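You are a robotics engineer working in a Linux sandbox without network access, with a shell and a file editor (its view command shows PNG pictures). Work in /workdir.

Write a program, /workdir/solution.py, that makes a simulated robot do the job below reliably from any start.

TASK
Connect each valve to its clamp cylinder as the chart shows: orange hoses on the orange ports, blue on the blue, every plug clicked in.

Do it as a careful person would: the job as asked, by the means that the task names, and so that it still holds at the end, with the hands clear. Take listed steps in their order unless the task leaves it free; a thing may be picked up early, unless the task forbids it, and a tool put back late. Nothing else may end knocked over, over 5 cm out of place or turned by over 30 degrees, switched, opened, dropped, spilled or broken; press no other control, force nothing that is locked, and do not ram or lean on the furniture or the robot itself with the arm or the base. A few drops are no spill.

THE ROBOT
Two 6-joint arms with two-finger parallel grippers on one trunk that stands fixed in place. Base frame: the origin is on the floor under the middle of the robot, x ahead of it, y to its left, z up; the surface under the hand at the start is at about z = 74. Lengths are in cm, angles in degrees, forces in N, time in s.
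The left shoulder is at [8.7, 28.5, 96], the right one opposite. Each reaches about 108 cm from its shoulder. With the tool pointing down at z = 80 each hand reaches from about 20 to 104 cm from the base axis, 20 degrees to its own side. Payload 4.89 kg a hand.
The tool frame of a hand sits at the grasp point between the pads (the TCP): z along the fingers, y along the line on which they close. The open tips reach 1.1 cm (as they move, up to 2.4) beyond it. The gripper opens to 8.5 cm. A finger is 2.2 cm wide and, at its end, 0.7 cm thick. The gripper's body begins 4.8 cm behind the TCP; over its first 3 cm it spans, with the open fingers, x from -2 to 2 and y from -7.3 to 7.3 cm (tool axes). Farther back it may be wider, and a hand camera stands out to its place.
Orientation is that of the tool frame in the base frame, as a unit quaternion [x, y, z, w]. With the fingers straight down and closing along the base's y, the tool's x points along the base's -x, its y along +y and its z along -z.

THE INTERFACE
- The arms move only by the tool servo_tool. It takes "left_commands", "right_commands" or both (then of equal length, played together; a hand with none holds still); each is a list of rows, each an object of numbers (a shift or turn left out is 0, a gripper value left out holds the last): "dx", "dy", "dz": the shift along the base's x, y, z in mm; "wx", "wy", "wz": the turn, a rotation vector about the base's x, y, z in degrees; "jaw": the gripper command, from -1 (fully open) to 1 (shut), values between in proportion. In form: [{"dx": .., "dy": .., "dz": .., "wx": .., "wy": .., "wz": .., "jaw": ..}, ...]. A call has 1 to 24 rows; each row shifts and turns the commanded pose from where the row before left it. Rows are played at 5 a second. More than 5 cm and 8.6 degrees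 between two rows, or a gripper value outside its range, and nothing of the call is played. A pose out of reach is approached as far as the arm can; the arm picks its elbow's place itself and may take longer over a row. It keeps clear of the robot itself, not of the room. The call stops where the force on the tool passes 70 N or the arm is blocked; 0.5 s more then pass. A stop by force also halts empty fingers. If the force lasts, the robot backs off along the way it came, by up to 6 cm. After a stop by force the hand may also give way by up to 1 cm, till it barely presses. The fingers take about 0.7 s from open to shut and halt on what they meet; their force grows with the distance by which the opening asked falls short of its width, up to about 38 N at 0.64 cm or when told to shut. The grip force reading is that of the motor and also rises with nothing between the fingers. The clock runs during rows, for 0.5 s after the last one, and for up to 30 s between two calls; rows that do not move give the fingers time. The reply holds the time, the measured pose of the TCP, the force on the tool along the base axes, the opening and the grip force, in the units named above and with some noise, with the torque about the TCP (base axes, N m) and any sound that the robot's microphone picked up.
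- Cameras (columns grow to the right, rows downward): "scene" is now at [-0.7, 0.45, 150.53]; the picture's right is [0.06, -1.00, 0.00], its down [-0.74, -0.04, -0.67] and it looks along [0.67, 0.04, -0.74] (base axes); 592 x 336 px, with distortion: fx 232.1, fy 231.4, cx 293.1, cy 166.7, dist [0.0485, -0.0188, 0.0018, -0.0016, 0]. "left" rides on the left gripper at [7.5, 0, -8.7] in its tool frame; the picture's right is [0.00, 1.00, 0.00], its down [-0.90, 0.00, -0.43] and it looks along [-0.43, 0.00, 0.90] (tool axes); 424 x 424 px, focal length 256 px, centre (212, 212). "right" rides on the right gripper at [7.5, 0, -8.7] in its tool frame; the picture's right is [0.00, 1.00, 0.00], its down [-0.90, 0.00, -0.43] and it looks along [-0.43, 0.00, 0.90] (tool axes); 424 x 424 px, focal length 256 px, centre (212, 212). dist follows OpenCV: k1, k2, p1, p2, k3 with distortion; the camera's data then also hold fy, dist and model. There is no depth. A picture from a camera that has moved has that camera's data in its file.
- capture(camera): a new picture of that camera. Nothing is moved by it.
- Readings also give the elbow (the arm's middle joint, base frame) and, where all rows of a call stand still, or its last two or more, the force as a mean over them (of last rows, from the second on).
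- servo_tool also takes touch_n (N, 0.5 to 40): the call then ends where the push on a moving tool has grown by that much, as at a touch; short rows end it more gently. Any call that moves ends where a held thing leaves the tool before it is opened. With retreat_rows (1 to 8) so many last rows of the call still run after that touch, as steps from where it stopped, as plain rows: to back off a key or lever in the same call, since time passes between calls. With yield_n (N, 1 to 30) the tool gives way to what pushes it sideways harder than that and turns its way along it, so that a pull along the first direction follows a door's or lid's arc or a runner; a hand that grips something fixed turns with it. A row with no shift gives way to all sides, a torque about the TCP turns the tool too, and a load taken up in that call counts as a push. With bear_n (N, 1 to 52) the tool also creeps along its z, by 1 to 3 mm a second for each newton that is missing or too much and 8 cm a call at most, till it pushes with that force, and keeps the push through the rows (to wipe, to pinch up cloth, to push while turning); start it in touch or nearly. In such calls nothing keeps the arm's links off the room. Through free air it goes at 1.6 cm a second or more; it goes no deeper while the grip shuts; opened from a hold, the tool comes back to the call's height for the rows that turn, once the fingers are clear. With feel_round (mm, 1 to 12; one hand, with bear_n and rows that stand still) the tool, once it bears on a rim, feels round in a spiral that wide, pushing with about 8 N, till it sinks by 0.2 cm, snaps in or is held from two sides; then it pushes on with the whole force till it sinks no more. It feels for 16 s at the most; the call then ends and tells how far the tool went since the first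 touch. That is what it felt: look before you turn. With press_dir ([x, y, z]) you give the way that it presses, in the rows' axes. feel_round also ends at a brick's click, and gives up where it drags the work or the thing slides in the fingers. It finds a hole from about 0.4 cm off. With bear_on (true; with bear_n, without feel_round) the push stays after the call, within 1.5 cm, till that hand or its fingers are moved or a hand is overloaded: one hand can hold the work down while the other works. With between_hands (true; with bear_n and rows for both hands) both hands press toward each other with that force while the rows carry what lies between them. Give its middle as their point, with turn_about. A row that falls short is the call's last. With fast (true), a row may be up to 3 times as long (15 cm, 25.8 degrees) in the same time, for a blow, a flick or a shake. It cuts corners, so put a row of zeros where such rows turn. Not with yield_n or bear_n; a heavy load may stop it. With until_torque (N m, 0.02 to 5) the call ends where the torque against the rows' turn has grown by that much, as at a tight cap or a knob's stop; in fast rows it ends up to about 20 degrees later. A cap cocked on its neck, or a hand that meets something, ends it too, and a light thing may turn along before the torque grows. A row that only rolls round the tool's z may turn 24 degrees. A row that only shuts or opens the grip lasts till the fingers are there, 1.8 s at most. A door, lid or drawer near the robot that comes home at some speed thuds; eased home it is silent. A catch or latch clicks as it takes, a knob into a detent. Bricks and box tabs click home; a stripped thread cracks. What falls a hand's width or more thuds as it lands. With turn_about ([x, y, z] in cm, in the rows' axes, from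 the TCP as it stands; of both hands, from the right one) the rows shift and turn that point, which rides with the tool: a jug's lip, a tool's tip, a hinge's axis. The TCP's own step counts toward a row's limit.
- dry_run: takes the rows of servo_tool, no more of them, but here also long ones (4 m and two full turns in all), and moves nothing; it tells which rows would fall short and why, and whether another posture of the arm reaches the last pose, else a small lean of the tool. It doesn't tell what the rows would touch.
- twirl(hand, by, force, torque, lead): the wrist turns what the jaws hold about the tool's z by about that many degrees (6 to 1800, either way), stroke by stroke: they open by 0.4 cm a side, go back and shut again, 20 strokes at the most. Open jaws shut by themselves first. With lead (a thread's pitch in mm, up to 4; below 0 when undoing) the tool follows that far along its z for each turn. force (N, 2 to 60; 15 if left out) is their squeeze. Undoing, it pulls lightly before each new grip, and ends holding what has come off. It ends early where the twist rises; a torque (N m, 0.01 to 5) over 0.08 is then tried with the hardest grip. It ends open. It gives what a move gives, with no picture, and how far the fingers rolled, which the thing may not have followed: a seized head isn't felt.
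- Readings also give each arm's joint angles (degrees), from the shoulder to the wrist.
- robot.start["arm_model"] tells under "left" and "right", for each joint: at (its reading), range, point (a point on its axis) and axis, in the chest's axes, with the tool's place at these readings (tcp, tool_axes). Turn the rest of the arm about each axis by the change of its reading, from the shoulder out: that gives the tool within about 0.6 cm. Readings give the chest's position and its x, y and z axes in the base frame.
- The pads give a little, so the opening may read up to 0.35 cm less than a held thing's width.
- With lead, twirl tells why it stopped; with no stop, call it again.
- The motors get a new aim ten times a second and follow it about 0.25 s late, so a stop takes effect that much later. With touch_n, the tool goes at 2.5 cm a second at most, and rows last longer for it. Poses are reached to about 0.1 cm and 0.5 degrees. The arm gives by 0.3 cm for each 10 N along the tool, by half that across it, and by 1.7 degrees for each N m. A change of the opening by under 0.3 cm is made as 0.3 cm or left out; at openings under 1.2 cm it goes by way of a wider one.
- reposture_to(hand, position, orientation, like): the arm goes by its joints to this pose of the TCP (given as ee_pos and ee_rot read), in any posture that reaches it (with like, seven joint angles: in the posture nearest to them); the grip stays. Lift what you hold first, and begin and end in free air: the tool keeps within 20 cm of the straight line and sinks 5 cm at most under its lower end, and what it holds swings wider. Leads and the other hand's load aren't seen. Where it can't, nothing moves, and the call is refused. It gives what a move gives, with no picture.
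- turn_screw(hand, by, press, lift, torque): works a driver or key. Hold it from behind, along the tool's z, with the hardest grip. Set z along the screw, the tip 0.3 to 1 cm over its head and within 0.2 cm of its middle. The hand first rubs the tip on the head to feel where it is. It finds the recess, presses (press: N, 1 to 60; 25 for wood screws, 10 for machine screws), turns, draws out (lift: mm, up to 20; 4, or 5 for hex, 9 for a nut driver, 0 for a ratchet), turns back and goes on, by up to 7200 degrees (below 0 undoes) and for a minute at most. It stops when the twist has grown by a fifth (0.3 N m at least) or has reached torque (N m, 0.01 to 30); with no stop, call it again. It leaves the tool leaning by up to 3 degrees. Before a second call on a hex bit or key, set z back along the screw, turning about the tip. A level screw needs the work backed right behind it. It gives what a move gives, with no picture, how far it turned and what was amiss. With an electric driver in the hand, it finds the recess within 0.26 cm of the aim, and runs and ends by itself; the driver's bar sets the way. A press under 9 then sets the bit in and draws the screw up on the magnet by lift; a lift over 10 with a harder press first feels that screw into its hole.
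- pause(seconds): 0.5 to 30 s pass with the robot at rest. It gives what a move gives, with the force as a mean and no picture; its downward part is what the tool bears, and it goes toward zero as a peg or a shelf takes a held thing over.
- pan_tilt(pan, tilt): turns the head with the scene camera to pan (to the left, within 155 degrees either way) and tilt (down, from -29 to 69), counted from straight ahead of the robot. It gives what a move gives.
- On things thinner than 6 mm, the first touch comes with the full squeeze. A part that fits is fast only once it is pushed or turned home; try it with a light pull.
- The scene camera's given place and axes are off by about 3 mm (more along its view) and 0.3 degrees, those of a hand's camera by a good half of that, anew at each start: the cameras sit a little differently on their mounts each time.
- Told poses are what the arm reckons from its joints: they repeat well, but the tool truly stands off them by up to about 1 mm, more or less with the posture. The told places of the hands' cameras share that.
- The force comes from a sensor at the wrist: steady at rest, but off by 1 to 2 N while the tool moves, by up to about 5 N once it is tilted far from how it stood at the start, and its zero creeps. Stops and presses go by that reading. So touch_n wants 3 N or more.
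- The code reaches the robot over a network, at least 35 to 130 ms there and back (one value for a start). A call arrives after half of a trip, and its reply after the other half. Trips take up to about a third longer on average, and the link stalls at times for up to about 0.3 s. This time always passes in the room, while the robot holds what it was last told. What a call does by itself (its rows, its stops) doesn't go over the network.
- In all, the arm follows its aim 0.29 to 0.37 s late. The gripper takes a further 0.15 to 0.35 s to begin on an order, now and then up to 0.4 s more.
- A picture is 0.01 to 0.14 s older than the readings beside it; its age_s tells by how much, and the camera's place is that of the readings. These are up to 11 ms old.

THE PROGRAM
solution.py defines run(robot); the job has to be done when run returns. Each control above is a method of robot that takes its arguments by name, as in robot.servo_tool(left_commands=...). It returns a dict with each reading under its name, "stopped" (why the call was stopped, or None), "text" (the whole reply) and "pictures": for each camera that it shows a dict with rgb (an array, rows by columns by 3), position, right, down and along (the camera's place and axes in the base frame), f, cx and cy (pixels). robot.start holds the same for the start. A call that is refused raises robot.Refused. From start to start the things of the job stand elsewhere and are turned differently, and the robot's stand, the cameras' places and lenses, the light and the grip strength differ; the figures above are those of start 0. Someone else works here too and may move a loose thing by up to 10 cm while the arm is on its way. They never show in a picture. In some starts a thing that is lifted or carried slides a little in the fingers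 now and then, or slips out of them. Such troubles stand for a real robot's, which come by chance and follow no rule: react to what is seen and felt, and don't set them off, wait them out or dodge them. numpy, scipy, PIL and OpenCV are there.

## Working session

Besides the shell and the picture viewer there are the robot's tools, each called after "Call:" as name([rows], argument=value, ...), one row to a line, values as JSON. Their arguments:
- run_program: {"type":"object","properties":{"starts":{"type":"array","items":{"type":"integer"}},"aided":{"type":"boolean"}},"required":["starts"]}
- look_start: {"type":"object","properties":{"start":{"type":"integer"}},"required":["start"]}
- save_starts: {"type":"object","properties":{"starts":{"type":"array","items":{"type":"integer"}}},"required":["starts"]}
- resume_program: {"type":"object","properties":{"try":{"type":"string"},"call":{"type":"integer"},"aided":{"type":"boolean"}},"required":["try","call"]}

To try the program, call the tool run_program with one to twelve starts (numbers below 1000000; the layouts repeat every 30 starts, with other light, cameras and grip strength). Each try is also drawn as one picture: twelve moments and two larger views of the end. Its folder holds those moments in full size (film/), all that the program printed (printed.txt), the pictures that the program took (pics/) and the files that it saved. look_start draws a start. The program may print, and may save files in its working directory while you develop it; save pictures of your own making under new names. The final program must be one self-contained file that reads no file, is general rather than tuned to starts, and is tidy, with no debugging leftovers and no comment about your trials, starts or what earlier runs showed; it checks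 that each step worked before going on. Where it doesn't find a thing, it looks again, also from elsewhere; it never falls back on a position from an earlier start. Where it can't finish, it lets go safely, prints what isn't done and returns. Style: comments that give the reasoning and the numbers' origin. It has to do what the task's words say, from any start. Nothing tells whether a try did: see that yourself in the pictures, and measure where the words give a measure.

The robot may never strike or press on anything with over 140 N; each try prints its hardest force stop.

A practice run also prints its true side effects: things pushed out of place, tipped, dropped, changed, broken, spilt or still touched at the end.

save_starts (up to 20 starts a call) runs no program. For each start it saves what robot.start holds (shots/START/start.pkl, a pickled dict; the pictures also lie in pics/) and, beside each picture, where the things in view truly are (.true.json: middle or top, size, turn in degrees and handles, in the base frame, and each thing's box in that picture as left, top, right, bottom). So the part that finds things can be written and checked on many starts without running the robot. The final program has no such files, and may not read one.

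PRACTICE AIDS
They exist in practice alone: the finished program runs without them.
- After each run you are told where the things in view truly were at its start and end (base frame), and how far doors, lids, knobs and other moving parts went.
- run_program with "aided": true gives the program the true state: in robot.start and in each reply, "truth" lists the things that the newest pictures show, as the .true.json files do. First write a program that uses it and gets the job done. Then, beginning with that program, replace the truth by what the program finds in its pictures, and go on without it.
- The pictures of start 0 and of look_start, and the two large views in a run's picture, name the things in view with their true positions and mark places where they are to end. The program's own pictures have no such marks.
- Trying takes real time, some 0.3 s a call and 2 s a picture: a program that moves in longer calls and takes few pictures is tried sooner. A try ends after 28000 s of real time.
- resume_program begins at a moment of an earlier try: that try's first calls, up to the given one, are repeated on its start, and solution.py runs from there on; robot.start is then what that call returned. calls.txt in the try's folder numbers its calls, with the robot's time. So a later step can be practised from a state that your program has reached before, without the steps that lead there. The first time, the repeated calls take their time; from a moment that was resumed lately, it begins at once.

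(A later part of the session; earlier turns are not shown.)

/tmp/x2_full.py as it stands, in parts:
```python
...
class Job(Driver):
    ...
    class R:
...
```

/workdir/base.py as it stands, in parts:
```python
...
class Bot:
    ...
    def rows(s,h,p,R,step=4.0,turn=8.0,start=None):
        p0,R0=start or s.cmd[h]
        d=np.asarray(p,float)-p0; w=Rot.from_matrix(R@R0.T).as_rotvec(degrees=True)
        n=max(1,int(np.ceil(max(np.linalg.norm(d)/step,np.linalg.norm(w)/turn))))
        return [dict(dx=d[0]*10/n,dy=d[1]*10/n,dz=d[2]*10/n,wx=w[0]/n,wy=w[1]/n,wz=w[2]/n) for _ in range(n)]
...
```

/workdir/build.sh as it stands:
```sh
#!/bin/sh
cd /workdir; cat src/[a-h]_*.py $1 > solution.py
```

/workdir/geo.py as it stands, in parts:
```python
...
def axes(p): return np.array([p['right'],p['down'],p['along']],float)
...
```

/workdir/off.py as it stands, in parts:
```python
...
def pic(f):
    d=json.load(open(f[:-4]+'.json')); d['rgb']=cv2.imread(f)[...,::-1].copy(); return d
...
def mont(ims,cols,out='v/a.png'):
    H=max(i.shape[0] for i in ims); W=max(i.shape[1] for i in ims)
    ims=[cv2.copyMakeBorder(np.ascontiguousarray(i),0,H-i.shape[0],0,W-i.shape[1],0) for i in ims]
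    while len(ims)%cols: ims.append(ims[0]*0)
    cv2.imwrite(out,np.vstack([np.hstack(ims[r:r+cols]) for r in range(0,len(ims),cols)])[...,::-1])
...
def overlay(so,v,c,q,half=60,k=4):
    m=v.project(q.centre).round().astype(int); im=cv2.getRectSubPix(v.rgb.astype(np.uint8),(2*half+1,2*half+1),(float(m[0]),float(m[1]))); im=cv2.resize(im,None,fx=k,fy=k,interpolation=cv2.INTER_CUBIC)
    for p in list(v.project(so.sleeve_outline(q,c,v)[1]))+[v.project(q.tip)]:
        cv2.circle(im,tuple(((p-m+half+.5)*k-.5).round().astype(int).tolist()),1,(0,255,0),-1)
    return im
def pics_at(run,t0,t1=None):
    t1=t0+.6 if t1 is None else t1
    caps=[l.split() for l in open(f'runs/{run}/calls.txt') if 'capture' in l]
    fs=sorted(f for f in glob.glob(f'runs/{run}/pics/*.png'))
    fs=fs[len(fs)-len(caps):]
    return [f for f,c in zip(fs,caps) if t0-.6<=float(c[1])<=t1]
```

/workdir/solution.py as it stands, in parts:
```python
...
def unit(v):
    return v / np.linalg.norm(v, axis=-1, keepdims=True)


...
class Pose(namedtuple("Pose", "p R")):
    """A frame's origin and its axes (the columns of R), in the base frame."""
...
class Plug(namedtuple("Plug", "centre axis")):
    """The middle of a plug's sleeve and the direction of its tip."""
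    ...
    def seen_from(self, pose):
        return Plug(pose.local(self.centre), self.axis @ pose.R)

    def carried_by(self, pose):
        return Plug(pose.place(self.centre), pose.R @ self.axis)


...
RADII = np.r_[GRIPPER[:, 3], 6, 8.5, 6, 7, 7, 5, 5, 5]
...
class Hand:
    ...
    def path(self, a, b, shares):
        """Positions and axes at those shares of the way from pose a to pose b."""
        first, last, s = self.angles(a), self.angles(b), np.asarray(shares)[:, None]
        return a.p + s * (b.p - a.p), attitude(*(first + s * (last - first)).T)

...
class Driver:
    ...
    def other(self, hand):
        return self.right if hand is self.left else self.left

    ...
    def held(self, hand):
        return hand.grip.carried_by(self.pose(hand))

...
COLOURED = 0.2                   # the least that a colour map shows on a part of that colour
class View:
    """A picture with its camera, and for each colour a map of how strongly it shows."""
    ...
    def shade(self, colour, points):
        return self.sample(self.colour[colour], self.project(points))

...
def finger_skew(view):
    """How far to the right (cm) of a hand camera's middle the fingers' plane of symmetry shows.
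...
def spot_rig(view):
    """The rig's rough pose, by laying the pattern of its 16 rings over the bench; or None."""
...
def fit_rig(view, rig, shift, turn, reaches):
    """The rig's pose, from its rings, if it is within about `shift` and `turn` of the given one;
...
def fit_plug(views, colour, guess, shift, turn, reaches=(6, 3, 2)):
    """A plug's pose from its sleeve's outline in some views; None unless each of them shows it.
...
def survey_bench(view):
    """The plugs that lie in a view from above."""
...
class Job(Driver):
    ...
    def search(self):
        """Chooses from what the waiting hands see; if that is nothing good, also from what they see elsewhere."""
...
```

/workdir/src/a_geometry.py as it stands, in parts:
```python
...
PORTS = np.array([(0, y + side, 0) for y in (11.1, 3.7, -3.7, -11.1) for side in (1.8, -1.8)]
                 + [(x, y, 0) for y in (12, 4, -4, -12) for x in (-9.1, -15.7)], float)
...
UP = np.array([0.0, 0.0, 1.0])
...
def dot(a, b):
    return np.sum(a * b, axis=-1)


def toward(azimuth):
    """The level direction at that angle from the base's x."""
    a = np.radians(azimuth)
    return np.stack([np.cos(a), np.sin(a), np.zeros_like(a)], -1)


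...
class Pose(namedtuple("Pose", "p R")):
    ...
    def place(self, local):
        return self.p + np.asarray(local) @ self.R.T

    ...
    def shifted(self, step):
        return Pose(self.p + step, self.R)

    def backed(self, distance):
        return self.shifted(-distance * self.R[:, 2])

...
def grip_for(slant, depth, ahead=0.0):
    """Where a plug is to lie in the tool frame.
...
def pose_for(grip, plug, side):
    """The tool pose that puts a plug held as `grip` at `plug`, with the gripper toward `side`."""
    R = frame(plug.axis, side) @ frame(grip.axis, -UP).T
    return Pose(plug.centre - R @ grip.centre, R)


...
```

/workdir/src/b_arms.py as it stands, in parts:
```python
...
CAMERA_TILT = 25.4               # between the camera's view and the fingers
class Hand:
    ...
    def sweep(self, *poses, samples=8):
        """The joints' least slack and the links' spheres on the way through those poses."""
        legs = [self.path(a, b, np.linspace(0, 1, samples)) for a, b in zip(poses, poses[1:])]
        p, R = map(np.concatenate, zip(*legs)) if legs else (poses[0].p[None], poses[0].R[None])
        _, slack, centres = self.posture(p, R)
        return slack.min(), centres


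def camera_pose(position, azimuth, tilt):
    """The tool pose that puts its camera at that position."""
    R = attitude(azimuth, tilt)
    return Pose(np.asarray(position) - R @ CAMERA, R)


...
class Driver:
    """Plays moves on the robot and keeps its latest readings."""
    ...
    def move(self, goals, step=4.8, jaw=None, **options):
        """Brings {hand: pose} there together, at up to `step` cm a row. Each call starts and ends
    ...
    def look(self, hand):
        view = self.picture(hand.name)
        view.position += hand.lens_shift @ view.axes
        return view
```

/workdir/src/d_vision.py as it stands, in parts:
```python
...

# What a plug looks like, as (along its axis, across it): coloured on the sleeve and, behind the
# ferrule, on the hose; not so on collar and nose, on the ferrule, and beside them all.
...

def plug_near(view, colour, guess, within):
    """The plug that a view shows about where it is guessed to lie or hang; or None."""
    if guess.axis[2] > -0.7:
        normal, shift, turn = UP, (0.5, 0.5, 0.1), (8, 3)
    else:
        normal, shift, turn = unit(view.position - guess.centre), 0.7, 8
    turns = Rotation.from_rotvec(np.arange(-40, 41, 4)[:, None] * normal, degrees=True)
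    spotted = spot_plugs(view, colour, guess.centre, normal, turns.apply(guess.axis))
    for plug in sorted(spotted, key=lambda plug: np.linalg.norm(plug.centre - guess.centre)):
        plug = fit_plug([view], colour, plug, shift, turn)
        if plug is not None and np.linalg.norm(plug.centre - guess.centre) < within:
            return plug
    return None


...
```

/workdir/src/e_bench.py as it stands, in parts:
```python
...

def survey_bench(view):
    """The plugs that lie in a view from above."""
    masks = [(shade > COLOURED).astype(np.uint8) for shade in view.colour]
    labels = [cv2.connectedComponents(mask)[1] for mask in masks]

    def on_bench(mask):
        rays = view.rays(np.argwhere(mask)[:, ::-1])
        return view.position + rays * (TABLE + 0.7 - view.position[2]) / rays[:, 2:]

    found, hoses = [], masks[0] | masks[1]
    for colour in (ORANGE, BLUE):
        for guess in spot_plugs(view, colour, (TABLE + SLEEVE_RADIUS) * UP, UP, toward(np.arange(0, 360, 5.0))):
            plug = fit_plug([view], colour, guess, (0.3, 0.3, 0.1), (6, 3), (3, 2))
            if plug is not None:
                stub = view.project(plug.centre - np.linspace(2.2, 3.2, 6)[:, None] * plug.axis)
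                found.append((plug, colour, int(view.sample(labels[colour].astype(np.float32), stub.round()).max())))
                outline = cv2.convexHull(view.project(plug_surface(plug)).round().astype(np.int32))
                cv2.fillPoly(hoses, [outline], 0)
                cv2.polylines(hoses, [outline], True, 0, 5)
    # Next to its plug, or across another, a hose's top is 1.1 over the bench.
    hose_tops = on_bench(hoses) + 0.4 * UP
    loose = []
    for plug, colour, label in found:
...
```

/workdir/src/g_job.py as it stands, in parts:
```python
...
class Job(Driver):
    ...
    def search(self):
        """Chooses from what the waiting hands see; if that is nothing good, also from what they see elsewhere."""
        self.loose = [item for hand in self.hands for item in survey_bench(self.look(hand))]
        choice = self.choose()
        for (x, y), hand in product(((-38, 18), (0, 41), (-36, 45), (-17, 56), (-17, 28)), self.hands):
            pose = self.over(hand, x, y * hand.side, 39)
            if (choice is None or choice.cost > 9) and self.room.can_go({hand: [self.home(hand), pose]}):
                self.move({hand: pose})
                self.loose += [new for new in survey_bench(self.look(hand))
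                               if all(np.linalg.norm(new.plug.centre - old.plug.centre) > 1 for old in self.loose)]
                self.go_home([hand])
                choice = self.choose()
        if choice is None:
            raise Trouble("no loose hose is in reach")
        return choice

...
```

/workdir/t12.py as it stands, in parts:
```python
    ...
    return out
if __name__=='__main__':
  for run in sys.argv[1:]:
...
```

View /workdir/v/a.png

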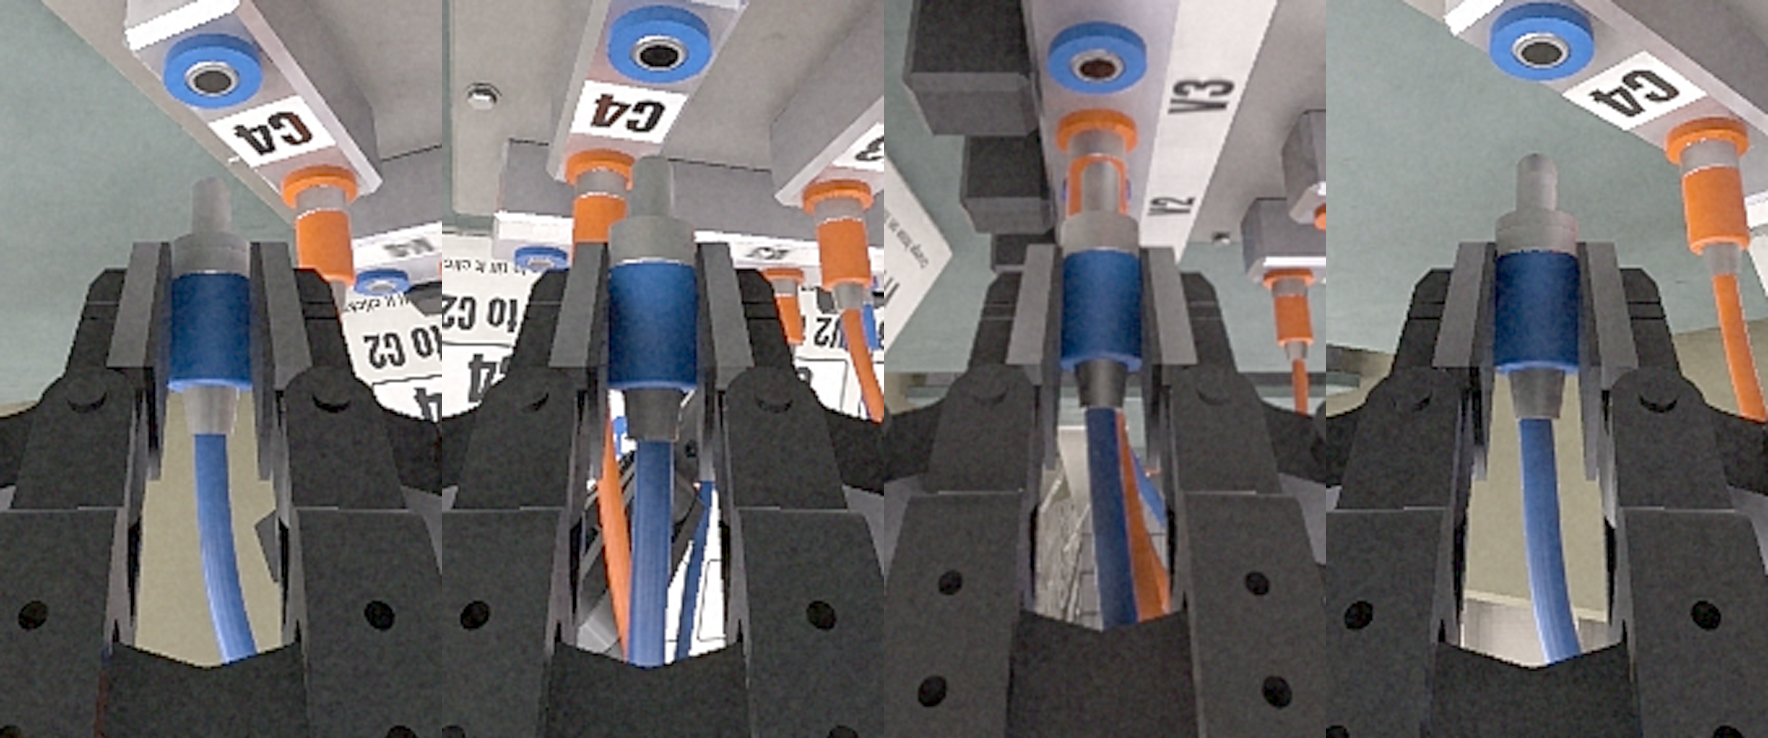

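```bash
cd /workdir && cat > t23.py <<'E'
from off import *
import solution as so
from scipy.spatial.transform import Rotation as Ro
t=np.radians(25.4)
CA=np.array([[0,1,0],[-np.cos(t),0,-np.sin(t)],[-np.sin(t),0,np.cos(t)]])
def nums(s): return np.array([float(x) for x in re.findall(r'-?\d+\.?\d*',s)])
ALL=[]
for d in sorted(glob.glob('runs/'+sys.argv[1]+'*')):
    run=d[5:]; grip={}; shift={}; rows={'left':[],'right':[]}
    P=sorted(glob.glob(d+'/pics/*.png'))
    for h in('right','left'):
        for f in [f for f in P if h in f and not os.path.basename(f).startswith('000')][:1]:
            v=so.View(pic(f)); sk=so.finger_skew(v); v.position-=sk*v.axes[0]
            rig,_=so.fit_rig(v,so.spot_rig(v),.5,1.,(5,3,2)); shift[h]=np.array([-sk,0,rig.p[2]-79])
    L=open(d+'/log.txt').read().split('\n')
    for i,l in enumerate(L):
        m=re.search(r' grip (left|right) Plug\[(.*?)\]\[(.*?)\]',l)
        if m: grip[m[1]]=so.Plug(nums(m[2]),so.unit(nums(m[3])))
        m=re.search(r'^ *([\d.]+) +hover (left|right)',l)
        if m:
            h=m[2]; f=[f for f in pics_at(run,float(m[1])) if h in f][-1]
            v=so.View(pic(f)); R=v.axes.T@CA; pose=so.Pose(v.position-R@so.CAMERA,R); v.position+=shift[h]@v.axes
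            g=grip[h]; held=g.carried_by(pose)
            col=int(v.shade(1,held.centre[None])[0]>v.shade(0,held.centre[None])[0])
            q=so.fit_plug([v],col,held,0.7,3,(8,4,2,2))
            seat=next((x for x in L[i:] if ('SEAT '+h) in x or 'did not click' in x),'')
            s=nums(seat.split('[')[1])[0] if '[' in seat else np.nan
            tr=nums(l.split('along)=')[1]) if 'along)=' in l else np.full(3,9.)
            if q is None: rows[h].append([float(m[1]),9,9,9,s,9,9]); continue
            q=q.seen_from(pose); ray=so.unit(g.centre-so.CAMERA); perp=np.cross([0,1,0],ray)
            out=np.cross([0,1,0],g.axis)
            rows[h].append([float(m[1]),(q.centre-g.centre)@ray,(q.centre-g.centre)@perp,(q.tip-g.tip)@out,s,tr[0] if np.abs(tr).max()<2 else np.nan,col])
    for h in rows:
        a=np.array(rows[h]); print(run,h,'ray',' '.join('%5.2f'%x for x in a[:,1]),'| perp',' '.join('%5.2f'%x for x in a[:,2])); ALL.append(a)
A=np.vstack(ALL); A=A[A[:,1]<8]; np.save('v/hover.npy',A)
for k,n in((4,'seat'),(5,'true')):
    ok=np.isfinite(A[:,k]); print(n,np.corrcoef(A[ok,3],A[ok,k])[0,1],A[ok,3].mean(),A[ok,3].std(),A[ok,k].mean(),A[ok,k].std())
for c in(0,1): print(c,A[A[:,6]==c,1].mean(),A[A[:,6]==c,1].std())
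E
python3 t23.py 025
```

```text
025_start11 left ray  9.00  9.00  1.37  1.81 -0.03  9.00  0.34  9.00 | perp  9.00  9.00  0.16  0.15  0.05  9.00  0.09  9.00
025_start11 right ray  0.71  0.80  0.67  0.60  1.13  1.42  0.93  0.94 | perp  0.11  0.12  0.11  0.13  0.06  0.15  0.10  0.15
025_start12 left ray  0.07  0.83  9.00  9.00 -0.12  0.87  0.09  9.00 | perp  0.06  0.07  9.00  9.00  0.01  0.11  0.01  9.00
025_start12 right ray  9.00  9.00  0.81  0.27  1.45  0.80  0.43  0.53 | perp  9.00  9.00  0.09 -0.05  0.24  0.08  0.05  0.10
025_start15 left ray  9.00  9.00  0.66  9.00  0.69  0.89  0.87  0.64 | perp  9.00  9.00  0.18  9.00  0.19  0.05  0.10  0.16
025_start15 right ray  1.10 -0.08  0.91  0.72  1.16  1.56  1.11  1.01 | perp  0.14 -0.01  0.11  0.07  0.16  0.09  0.13 -0.03
025_start16 left ray  0.55  0.97  9.00  9.00 -0.86  0.78  0.43  0.47 | perp  0.12  0.15  9.00  9.00 -0.06  0.13  0.10  0.08
025_start16 right ray  9.00  0.83  0.44  0.60  0.71  1.11  1.27  0.80 | perp  9.00  0.10  0.02  0.06  0.10  0.15  0.18  0.12
025_start2 left ray -0.02  1.28  9.00  1.79  9.00  0.73  0.79  0.90 | perp  0.02  0.12  9.00  0.20  9.00  0.16  0.15  0.19
025_start2 right ray  9.00  9.00  0.94  0.68  0.93  1.28  0.90  1.07 | perp  9.00  9.00  0.13  0.06  0.10  0.15  0.13  0.12
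025_start20 left ray  9.00  0.47  1.30  9.00  9.00  0.67  0.49  9.00 | perp  9.00  0.03  0.09  9.00  9.00  0.02  0.16  9.00
025_start20 right ray  9.00  9.00  0.60  1.19  9.00  1.18  0.67  0.86 | perp  9.00  9.00  0.04  0.10  9.00  0.15  0.24  0.11
025_start22 left ray  0.50  0.48  9.00  9.00 -0.29  0.96  0.41  0.63  0.75 | perp -0.04  0.18  9.00  9.00  0.03 -0.01 -0.05  0.17  0.02
025_start22 right ray -0.01  9.00  0.69  0.90  1.18  1.01  0.77  1.04  9.00 | perp -0.04  9.00  0.08  0.13  0.33  0.10  0.11  0.15  9.00
025_start25 left ray  0.25  0.47  1.44  9.00  9.00  0.34  0.62  9.00 | perp  0.08  0.09  0.21  9.00  9.00  0.08  0.15  9.00
025_start25 right ray  9.00  9.00  0.79  0.83  0.75  1.12  0.61  0.73 | perp  9.00  9.00  0.08  0.10  0.08  0.16  0.10  0.07
025_start27 left ray  0.60  9.00  9.00  1.25  9.00  0.65  0.00  0.72 | perp  0.12  9.00  9.00  0.19  9.00  0.05 -0.01  0.09
025_start27 right ray  9.00  9.00  0.99  0.79  0.69  0.86  0.60  0.69 | perp  9.00  9.00  0.13  0.10  0.14  0.09  0.16  0.12
025_start29 left ray  0.21  0.88  9.00  1.08 -0.23  0.84 -0.14  1.95 | perp  0.15  0.12  9.00  0.13 -0.02  0.12  0.03  0.28
025_start29 right ray  9.00  0.92  0.89  0.62  0.93  0.79  1.08  0.86 | perp  9.00  0.09  0.13  0.05  0.14  0.09  0.17  0.13
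025_start7 left ray  0.25  0.16  1.04  9.00  9.00  9.00  0.41  0.76 | perp  0.13  0.11  0.07  9.00  9.00  9.00  0.12  0.14
025_start7 right ray  9.00  1.73  0.60  0.75  1.03  1.30  1.57  0.69 | perp  9.00  0.22  0.05  0.11  0.15  0.27  0.22  0.10
025_start9 left ray  0.16  0.12  9.00  9.00  1.03  9.00  0.50  9.00  1.81  9.00  9.00 | perp  0.09  0.08  9.00  9.00  0.15  9.00  0.08  9.00  0.30  9.00  9.00
025_start9 right ray  0.62  0.75  9.00  0.70  0.67  0.93  0.86  0.92  0.77  0.67  1.10 | perp  0.21  0.11  9.00  0.14  0.12  0.15  0.16  0.17  0.14  0.12  0.13
seat -0.18566589060189814 -0.6592737755390149 0.39077404901065904 -0.051956521739130436 0.07488985821367283
true 0.2549843007648998 -0.6289104145374991 0.4190338101050896 0.028202247191011238 0.08703043246316436
0 0.6601936615715491 0.4929109268439599
1 0.8698922862450329 0.3250658662081236
```

```bash
cd /workdir && cat > x3.py <<'E'

def run(robot):
    d = Driver(robot)
    def rows(hand, poses):
        out = []
        for a, b in zip(poses, poses[1:]):
            p, R = hand.path(a, b, np.linspace(0, 1, 5))
            turns = Rotation.from_matrix(R[1:] @ R[:-1].transpose(0, 2, 1)).as_rotvec(degrees=True)
            out += [dict(zip(("dx", "dy", "dz", "wx", "wy", "wz"), map(float, row))) for row in np.c_[10 * np.diff(p, axis=0), turns]]
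        return out
    homes = {h: camera_pose((58, 41 * h.side, 113), -90 * h.side, -CAMERA_TILT) for h in d.hands}
    d.move(homes)
    g = grip_for(36, 0.7)
    h = d.right
    for c in ((40, 10), (50, -10)):
        pose = pose_for(g, Plug(np.array([*c, 74.8]), unit(np.array([0.52, -0.85, 0]))), UP)
        r = robot.dry_run(right_commands=rows(h, [d.pose(h), pose.shifted(4 * UP).backed(7), pose]))
        print({k: v for k, v in r.items()})
    import pickle
    res = []
    for x in (30, 36, 42, 48):
        for y in (-25, -10, 5, 20):
            for az in range(0, 360, 45):
                for sl in (36, 70):
                    pose = pose_for(grip_for(sl, 0.7), Plug(np.array([x, y, 74.8]), toward(az)), UP)
                    route = [d.pose(h), pose.shifted(4 * UP).backed(7), pose]
                    slack, centres = h.sweep(*route)
                    if slack > 0 and centres[..., 0].min() < 30:
                        try:
                            r = robot.dry_run(right_commands=rows(h, route))
                        except robot.Refused as e:
                            r = {"text": str(e)}
                        res.append((x, y, az, sl, slack, centres, r))
    pickle.dump(res, open("dry.pkl", "wb"))
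    print(len(res))
E
./build.sh x3.py
```

```text
(no output)
```

Call:
run_program(starts=[15])

```text
start 15: the program ran to its end; ended at 25 s after 213 calls; force stops 0; side effects: none; picture: runs/026_start15/film.png
truly, at the start (base frame, cm): orange air hose middle [55.5, -38.2, 74.4]; orange hose plug middle [48.3, -29.6, 74.8], turned 26.0 degrees; orange hose plug middle [52.4, -27.2, 74.8], turned 28.0 degrees; blue air hose middle [32.5, 17.5, 74.4]; blue hose plug middle [36.5, 7.0, 74.8], turned -147.0 degrees; blue hose plug middle [40.4, 9.5, 74.8], turned -147.0 degrees; orange air hose middle [56.2, 30.7, 74.4]; orange hose plug middle [56.7, 19.5, 74.8], turned -166.0 degrees; orange hose plug middle [61.2, 20.6, 74.8], turned -166.0 degrees; blue air hose middle [59.8, -40.9, 75.1]; blue hose plug middle [60.8, -30.1, 74.8], turned 180.0 degrees; blue hose plug middle [64.8, -31.5, 74.9], turned 147.0 degrees; orange air hose middle [70.5, -35.6, 74.4]; orange hose plug middle [67.8, -24.6, 74.8], turned 2.0 degrees; orange hose plug middle [72.4, -24.5, 74.8], turned 3.0 degrees; blue air hose middle [67.7, 32.7, 74.4]
truly, at the end (base frame, cm): orange air hose middle [55.5, -38.2, 74.4]; orange hose plug middle [48.3, -29.6, 74.8], turned 26.0 degrees; orange hose plug middle [52.4, -27.2, 74.8], turned 28.0 degrees; blue air hose middle [32.5, 17.5, 74.4]; blue hose plug middle [36.5, 7.0, 74.8], turned -147.0 degrees; blue hose plug middle [40.4, 9.5, 74.8], turned -147.0 degrees; orange air hose middle [56.2, 30.7, 74.4]; orange hose plug middle [56.7, 19.5, 74.8], turned -166.0 degrees; orange hose plug middle [61.2, 20.6, 74.8], turned -166.0 degrees; blue air hose middle [59.8, -40.9, 75.1]; blue hose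 plug middle [60.8, -30.1, 74.8], turned 180.0 degrees; blue hose plug middle [64.8, -31.5, 74.9], turned 147.0 degrees; orange air hose middle [70.5, -35.6, 74.4]; orange hose plug middle [67.8, -24.6, 74.8], turned 2.0 degrees; orange hose plug middle [72.4, -24.5, 74.8], turned 3.0 degrees; blue air hose middle [67.7, 32.7, 74.4]
{'stopped': None, 'text': 'right hand would fall short: row 4, 5 (row 4: the arm would meet the other arm; short by 0.6 cm and 2.0 degrees; another posture of the arm reaches the last pose)', 'right hand would fall short': 'row 4, 5 (row 4: the arm would meet the other arm; short by 0.6 cm and 2.0 degrees; another posture of the arm reaches the last pose)', 'pictures': {}}
{'stopped': None, 'text': 'every row is in reach', 'every row is in reach': '', 'pictures': {}}
210
```

```bash
cd /workdir && python3 - <<'E'
import pickle,numpy as np,collections,re
import solution as so
res=pickle.load(open('runs/026_start15/dry.pkl','rb'))
c=collections.Counter()
rows=[]
for x,y,az,sl,slack,C,r in res:
    t=r['text']; k='ok' if 'every row' in t else re.sub(r'.*row \d+: ([^;]*);.*',r'\1',t)
    c[k]+=1
    # distance to the shoulder bar (both), and to trunk axis
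    q=C.copy(); bar=np.array([5.5,0,96])+np.clip(q[...,1:2],28,42)*np.array([0,1,0])
    d1=(np.linalg.norm(q-bar,axis=-1)-so.RADII).min()
    bar=np.array([0,0,0])+np.clip(q[...,2:3],0,150)*np.array([0,0,1])
    d2=(np.linalg.norm(q-bar,axis=-1)-so.RADII).min()
    d3=(q[...,:11,0]-so.RADII[:11]).min()
    rows.append((k,d1,d2,d3,x,y,az,sl,slack))
print(c)
for r in sorted(rows,key=lambda r:r[1]):
    if r[0]!='ok' or r[1]<13 or r[2]<14: print('%-40s shoulder %.1f trunk %.1f xmin %.1f'%r[:4],r[4:8],'%.0f'%r[8])
E
```

```text
Counter({'ok': 191, 'the arm would meet the other arm': 12, "the arm would meet the robot's body": 7})
the arm would meet the other arm         shoulder -1.6 trunk -2.4 xmin 0.9 (30, 20, 315, 36) 24
the arm would meet the other arm         shoulder 1.7 trunk 3.9 xmin 0.5 (30, 5, 315, 36) 22
the arm would meet the other arm         shoulder 2.0 trunk -0.5 xmin -6.7 (30, 20, 0, 36) 17
the arm would meet the other arm         shoulder 3.1 trunk -1.5 xmin 6.3 (36, 20, 315, 36) 22
the arm would meet the other arm         shoulder 3.4 trunk 0.7 xmin -1.5 (36, 20, 0, 36) 19
the arm would meet the other arm         shoulder 6.9 trunk 4.7 xmin 5.6 (36, 5, 315, 36) 20
the arm would meet the other arm         shoulder 7.1 trunk 2.6 xmin 3.8 (42, 20, 0, 36) 21
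the arm would meet the other arm         shoulder 7.8 trunk 0.6 xmin 11.6 (42, 20, 315, 36) 20
the arm would meet the other arm         shoulder 9.8 trunk 4.6 xmin 9.6 (30, 20, 315, 70) 48
the arm would meet the other arm         shoulder 11.3 trunk 5.8 xmin 10.8 (42, 5, 315, 36) 18
the arm would meet the other arm         shoulder 11.6 trunk 4.3 xmin 9.3 (48, 20, 0, 36) 21
the arm would meet the other arm         shoulder 12.0 trunk 5.7 xmin 6.3 (30, 20, 0, 70) 48
ok                                       shoulder 12.6 trunk 3.1 xmin 16.9 (48, 20, 315, 36) 19
ok                                       shoulder 13.7 trunk 5.5 xmin 16.9 (30, 20, 270, 70) 48
ok                                       shoulder 13.9 trunk 6.0 xmin 14.9 (36, 20, 315, 70) 48
ok                                       shoulder 14.2 trunk 4.7 xmin 18.3 (30, 5, 270, 36) 46
ok                                       shoulder 14.3 trunk -0.3 xmin -0.4 (30, -10, 315, 36) 19
ok                                       shoulder 15.0 trunk 6.9 xmin 11.6 (36, 20, 0, 70) 48
ok                                       shoulder 15.0 trunk 6.8 xmin 16.0 (48, 5, 315, 36) 17
the arm would meet the robot's body      shoulder 15.2 trunk -4.0 xmin -7.2 (30, 5, 0, 36) 18
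ok                                       shoulder 16.8 trunk 4.5 xmin 4.5 (36, -10, 315, 36) 17
the arm would meet the robot's body      shoulder 17.1 trunk -0.4 xmin -0.6 (30, 20, 45, 36) 1
ok                                       shoulder 17.4 trunk 7.8 xmin 8.9 (30, 20, 45, 70) 3
the arm would meet the robot's body      shoulder 17.5 trunk -1.3 xmin -2.1 (36, 5, 0, 36) 21
ok                                       shoulder 18.5 trunk 7.5 xmin 20.3 (42, 20, 315, 70) 48
ok                                       shoulder 18.6 trunk 7.0 xmin 22.3 (36, 20, 270, 70) 46
ok                                       shoulder 18.7 trunk 8.7 xmin 16.9 (42, 20, 0, 70) 43
ok                                       shoulder 19.0 trunk 9.2 xmin 8.6 (30, 5, 315, 70) 41
the arm would meet the robot's body      shoulder 19.2 trunk 3.4 xmin 3.1 (42, 5, 0, 36) 20
ok                                       shoulder 19.4 trunk 7.1 xmin 23.8 (36, 5, 270, 36) 40
ok                                       shoulder 19.5 trunk 8.2 xmin 22.4 (30, 20, 225, 70) 47
ok                                       shoulder 20.2 trunk 9.8 xmin 17.4 (30, -10, 270, 36) 40
ok                                       shoulder 20.4 trunk 9.5 xmin 9.5 (42, -10, 315, 36) 16
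ok                                       shoulder 21.1 trunk 10.6 xmin 15.9 (30, 5, 270, 70) 48
ok                                       shoulder 21.6 trunk 10.6 xmin 24.1 (30, 20, 180, 70) 43
ok                                       shoulder 21.8 trunk 11.5 xmin 21.2 (30, 20, 135, 70) 36
ok                                       shoulder 22.1 trunk 5.7 xmin 5.2 (30, 5, 0, 70) 30
ok                                       shoulder 22.2 trunk 8.7 xmin 8.6 (48, 5, 0, 36) 20
ok                                       shoulder 22.2 trunk 10.3 xmin 15.4 (30, 20, 90, 70) 26
ok                                       shoulder 22.4 trunk 11.0 xmin 13.9 (36, 5, 315, 70) 45
ok                                       shoulder 22.9 trunk 10.3 xmin 22.4 (48, 20, 0, 70) 39
ok                                       shoulder 23.4 trunk 9.1 xmin 25.8 (48, 20, 315, 70) 48
ok                                       shoulder 23.6 trunk 9.1 xmin 27.8 (42, 20, 270, 70) 39
ok                                       shoulder 24.1 trunk 11.8 xmin 14.6 (48, -10, 315, 36) 16
ok                                       shoulder 24.2 trunk 10.9 xmin 22.8 (36, -10, 270, 36) 37
ok                                       shoulder 24.5 trunk 10.4 xmin 27.9 (36, 20, 225, 70) 44
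ok                                       shoulder 24.5 trunk 11.7 xmin 21.2 (36, 5, 270, 70) 48
ok                                       shoulder 24.7 trunk 9.9 xmin 29.3 (42, 5, 270, 36) 33
ok                                       shoulder 25.4 trunk 12.2 xmin 20.8 (36, 20, 90, 70) 30
ok                                       shoulder 25.4 trunk 12.3 xmin 19.2 (42, 5, 315, 70) 48
ok                                       shoulder 25.8 trunk 10.6 xmin 10.4 (36, 5, 0, 70) 33
ok                                       shoulder 26.2 trunk 12.6 xmin 21.4 (30, 5, 225, 70) 46
the arm would meet the robot's body      shoulder 27.0 trunk 4.6 xmin -8.1 (30, -10, 0, 36) 3
ok                                       shoulder 27.2 trunk 12.8 xmin 29.7 (36, 20, 180, 70) 46
ok                                       shoulder 27.5 trunk 13.5 xmin 26.7 (36, 20, 135, 70) 40
ok                                       shoulder 28.0 trunk 13.4 xmin 15.8 (42, 5, 0, 70) 34
ok                                       shoulder 28.5 trunk 13.0 xmin 26.7 (42, 5, 270, 70) 48
the arm would meet the robot's body      shoulder 28.7 trunk 7.8 xmin -3.1 (36, -10, 0, 36) 5
ok                                       shoulder 28.7 trunk 12.6 xmin 28.2 (42, -10, 270, 36) 34
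ok                                       shoulder 28.9 trunk 6.9 xmin -1.9 (30, -25, 315, 36) 4
ok                                       shoulder 28.9 trunk 11.8 xmin 33.3 (48, 20, 270, 70) 30
ok                                       shoulder 29.0 trunk 13.7 xmin 28.4 (30, 5, 225, 36) 41
ok                                       shoulder 29.0 trunk 13.5 xmin 24.7 (48, 5, 315, 70) 48
ok                                       shoulder 29.7 trunk 12.9 xmin 33.5 (42, 20, 225, 70) 35
ok                                       shoulder 30.1 trunk 13.0 xmin 34.9 (48, 5, 270, 36) 22
ok                                       shoulder 30.4 trunk 9.4 xmin 2.6 (36, -25, 315, 36) 8
ok                                       shoulder 30.6 trunk 10.0 xmin 7.2 (30, -10, 315, 70) 18
the arm would meet the robot's body      shoulder 30.9 trunk 10.5 xmin 2.2 (42, -10, 0, 36) 8
ok                                       shoulder 32.7 trunk 12.4 xmin 7.7 (42, -25, 315, 36) 13
ok                                       shoulder 33.0 trunk 13.5 xmin 7.9 (48, -10, 0, 36) 12
ok                                       shoulder 35.3 trunk 12.2 xmin 3.5 (30, -10, 0, 70) 8
```

```bash
cd /workdir && cp -r src src_025 && ./build.sh && cp solution.py old025.py && python3 - <<'E'
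import re
p='src/d_vision.py'; s=open(p).read()
a=s.index('# What a plug looks like'); b=s.index('def plug_near')
new='''# What a plug looks like, as points on it and beside it: (along its axis, across it, toward the camera).
# It is coloured on the sleeve and the hose; not so on the ferrule between them, on collar and nose,
# and beside them all. Each of these marks has to be found, at least in part.
PLUG_MARKS = (
    (1, [(along, across, 0.6) for along, across in product((-0.65, 0, 0.65), (-0.5, 0, 0.5))]),
    (1, [(along, 0, 0.3) for along in (-2.4, -2.7, -3.0)]),
    (-1, [(-1.5, 0, 0.45), (-1.7, 0, 0.45)]),
    (-1, [(1.45, across, 0.6) for across in (-0.5, 0, 0.5)] + [(2.5, 0, 0.3), (2.9, 0, 0.3)]),
    (-1, list(product((-0.6, 0, 0.6), (-1.15, 1.15), [0])) + list(product((-2.2, -2.8), (-0.8, 0.8), [0]))))


def spot_plugs(view, colour, point, normal, axes):
    """Plugs of a colour whose sleeves lie about in that plane and point along one of `axes`."""
    rays = view.rays(np.stack(np.meshgrid(*map(np.arange, view.rgb.shape[1::-1])), -1))
    reach = dot(point - view.position, normal) / np.minimum(dot(rays, normal), -1e-3)
    # A point in a sleeve can be 0.5 cm from every edge; a hose's radius is only 0.3.
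    thick = cv2.distanceTransform((view.colour[colour] > COLOURED).astype(np.uint8), cv2.DIST_L2, 5)
    cores = (thick * reach * dot(rays, view.axes[2]) / view.focal[0] > 0.5) & (reach < 60)
    centres = view.position + rays[cores] * reach[cores, None]
    centres = centres[np.unique(np.round(centres / 0.2), axis=0, return_index=True)[1]]
    scored = []
    for centre in centres:
        sides = unit(np.cross(axes, centre - view.position))
        frames = np.stack([axes, sides, np.cross(axes, sides)], 1)
        score = np.prod([np.mean(expit(sign * (view.shade(colour, centre + np.array(spots) @ frames) - COLOURED) / 0.04), 1)
                         for sign, spots in PLUG_MARKS], 0)
        scored.append((score.max(), Plug(centre, axes[score.argmax()])))
    plugs = []
    for score, plug in sorted(scored, key=lambda entry: -entry[0]):
        if score > 0.3 and all(np.linalg.norm(plug.centre - other.centre) > 1.4 for other in plugs):
            plugs.append(plug)
    return plugs


'''
open(p,'w').write(s[:a]+new+s[b:])
p='src/a_geometry.py'; s=open(p).read()
s=s.replace("from scipy.spatial.transform import Rotation\n","from scipy.spatial.transform import Rotation\nfrom scipy.special import expit\n")
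open(p,'w').write(s)
E
./build.sh; cat > t24.py <<'E'
# old vs new detector on overhead pictures
from off import *
import solution as so, old025 as ol, time, pickle
from multiprocessing import Pool
cv2.setNumThreads(1)
def one(f):
    d=pic(f)
    if d['along'][2]>-0.97 or d['position'][2]<110: return None
    t=time.time(); n=so.survey_bench(so.View(d)); t=time.time()-t
    o=ol.survey_bench(ol.View(d))
    g=lambda L:[(tuple(l.plug),l.colour,l.side,l.whole) for l in L]
    return f,g(n),g(o),t
if __name__=='__main__':
    fs=sorted(sum((glob.glob(f'runs/{p}*/pics/*_left.png')+glob.glob(f'runs/{p}*/pics/*_right.png') for p in sys.argv[1:]),[]))
    R=[r for r in Pool(os.cpu_count()).map(one,fs,8) if r]
    same=0; diffs=[]
    m=lambda a,b:np.linalg.norm(a[0][0]-b[0][0])<.4 and a[0][1]@b[0][1]>.98
    for f,n,o,t in R:
        for a in n:
            if any(m(a,b) for b in o): same+=1
            else: diffs.append(('new',f,a))
        for b in o:
            if not any(m(a,b) for a in n): diffs.append(('old',f,b))
    print(len(R),'pictures; same',same,'only new',sum(d[0]=='new' for d in diffs),'only old',sum(d[0]=='old' for d in diffs),'time',np.mean([r[3] for r in R]),max(r[3] for r in R))
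    for kind in('new','old'):
        ims=[];seen=[]
        for k,f,a in diffs:
            key=(f.split('/')[1].split('_')[1],tuple(np.round(a[0][0][:2]/1.5)))
            if k!=kind or key in seen: continue
            seen.append(key)
            im=overlay(so,so.View(pic(f)),a[1],so.Plug(*a[0]),30,3).copy(); cv2.putText(im,f.split('/')[1][9:]+' '+os.path.basename(f)[:5],(2,12),0,.45,(255,255,0)); ims.append(im)
        print(kind,len(ims))
        if ims: mont(ims[:54],9,f'v/{kind}.png')
E
nproc; time python3 t24.py 025 024
```

```text
2
359 pictures; same 1093 only new 99 only old 52 time 0.19578413113246057 0.5819182395935059
new 38
old 19
real	1m8.525s
user	2m7.081s
sys	0m7.030s
```

View /workdir/v/new.png

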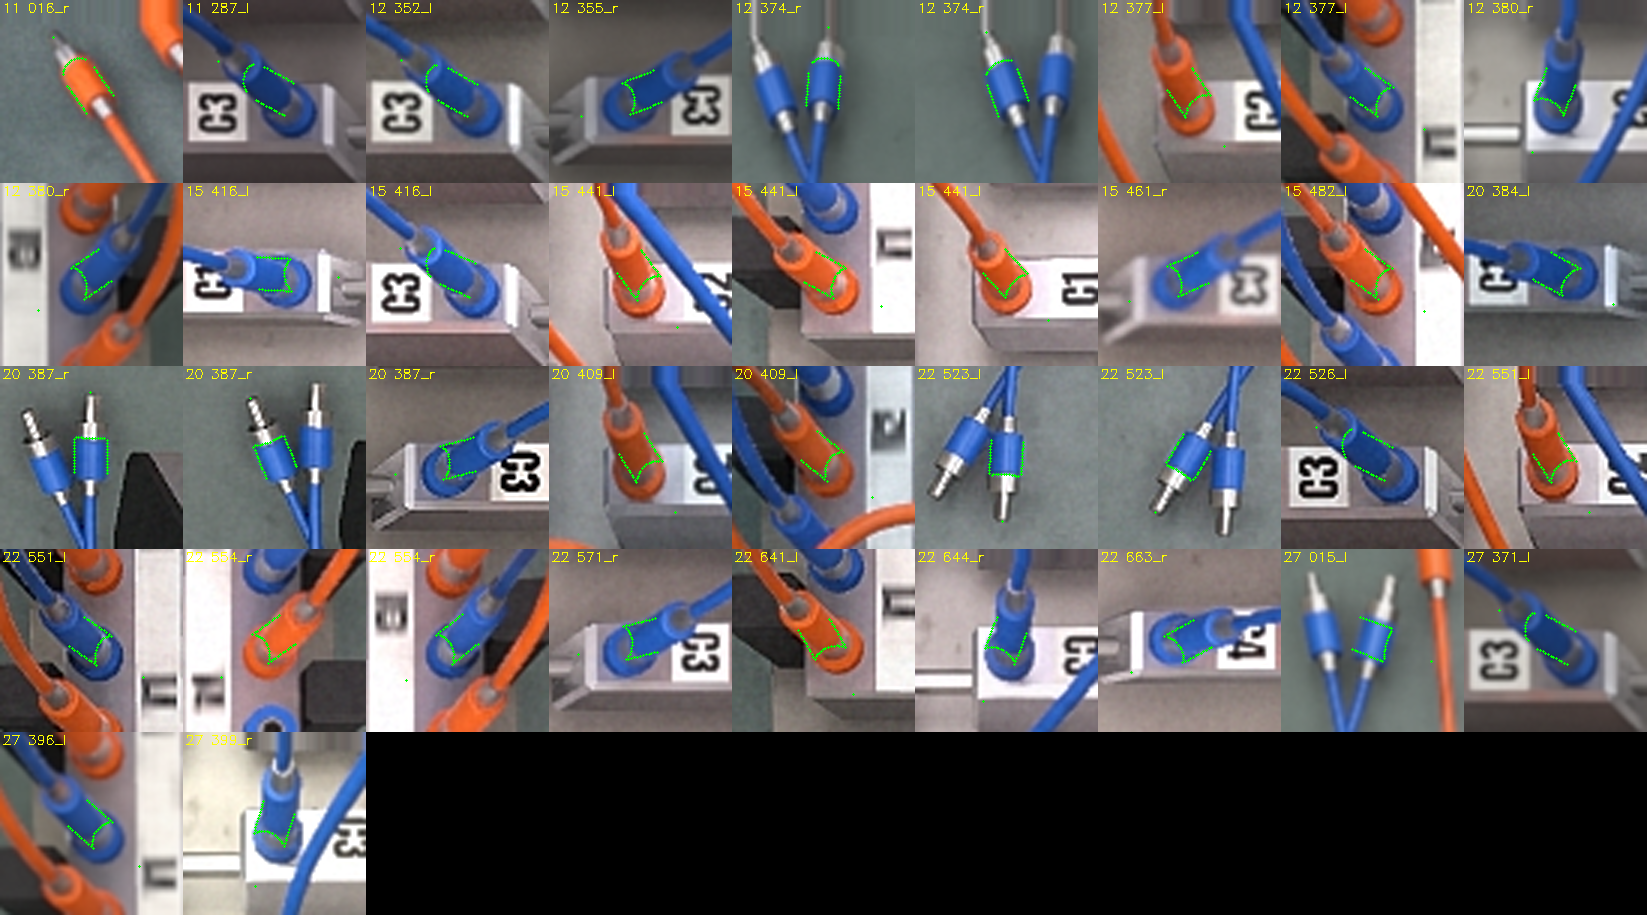

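View /workdir/v/old.png

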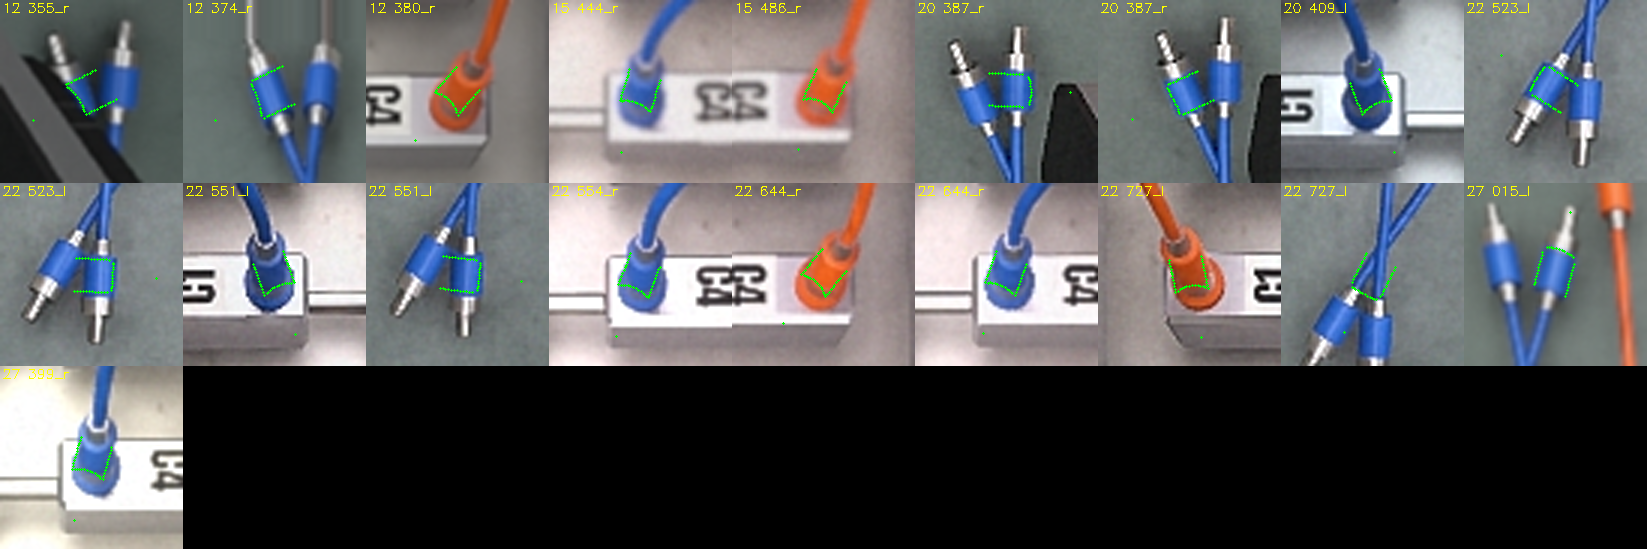

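```bash
cd /workdir && python3 - <<'E'
p='src/d_vision.py'; s=open(p).read()
s=s.replace("""    (-1, list(product((-0.6, 0, 0.6), (-1.15, 1.15), [0])) + list(product((-2.2, -2.8), (-0.8, 0.8), [0]))))
""","""    (-1, list(product((-0.6, 0, 0.6), (-1.15, 1.15), [0]))),
    (-1, list(product((-1.6, -2.4, -3.0), (-0.7, 0.7), [0]))))
""")
s=s.replace("if score > 0.3 and all(","if score > 0.25 and all(")
s=s.replace('''def survey_bench(view):''','''def survey_bench(view, rig):''')
open(p,'w').write(s)
p='src/e_bench.py'; s=open(p).read()
s=s.replace('''def survey_bench(view):
''','''def survey_bench(view, rig):
''')
s=s.replace('''            if plug is not None:
                stub =''','''            # A plug that stands on a port looks much like one that lies on the bench behind it.
            off_ports = np.cross(rig.place(PORTS) + 2 * UP - view.position, unit(guess.centre - view.position))
            if plug is not None and np.linalg.norm(off_ports, axis=1).min() > 2.5:
                stub =''')
open(p,'w').write(s)
p='src/g_job.py'; s=open(p).read()
s=s.replace("survey_bench(self.look(hand))","survey_bench(self.look(hand), self.room.rig)")
open(p,'w').write(s)
s=open('t24.py').read()
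s=s.replace("so.survey_bench(so.View(d))","so.survey_bench(so.View(d),rig(f.split('/')[1]))").replace("def one(f):","""import functools
@functools.cache
def rig(run):
    r=so.spot_rig(so.View(pic(f'runs/{run}/pics/000_scene.png'))); return r
def one(f):""")
s=s.replace("if k!=kind or key in seen: continue","if k!=kind or key in seen or abs(a[0][0][1]-rig(f.split('/')[1]).p[1])<17 and a[0][0][0]>rig(f.split('/')[1]).p[0]-24 and k=='old': continue")
open('t24.py','w').write(s)
E
./build.sh; ls runs/025_start2/pics | head -4; time python3 t24.py 025 024 018 017; python3 -c "
import cv2,numpy as np
a=cv2.imread('v/new.png');b=cv2.imread('v/old.png');cv2.imwrite('v/a.png',np.vstack([a,np.full((10,a.shape[1],3),255,np.uint8),b]))"
```

```text
000_left.json
000_left.png
000_right.json
000_right.png
590 pictures; same 1909 only new 56 only old 80 time 0.20695387993828726 0.8154232501983643
new 10
old 10
real	1m54.381s
user	3m28.378s
sys	0m14.989s
```

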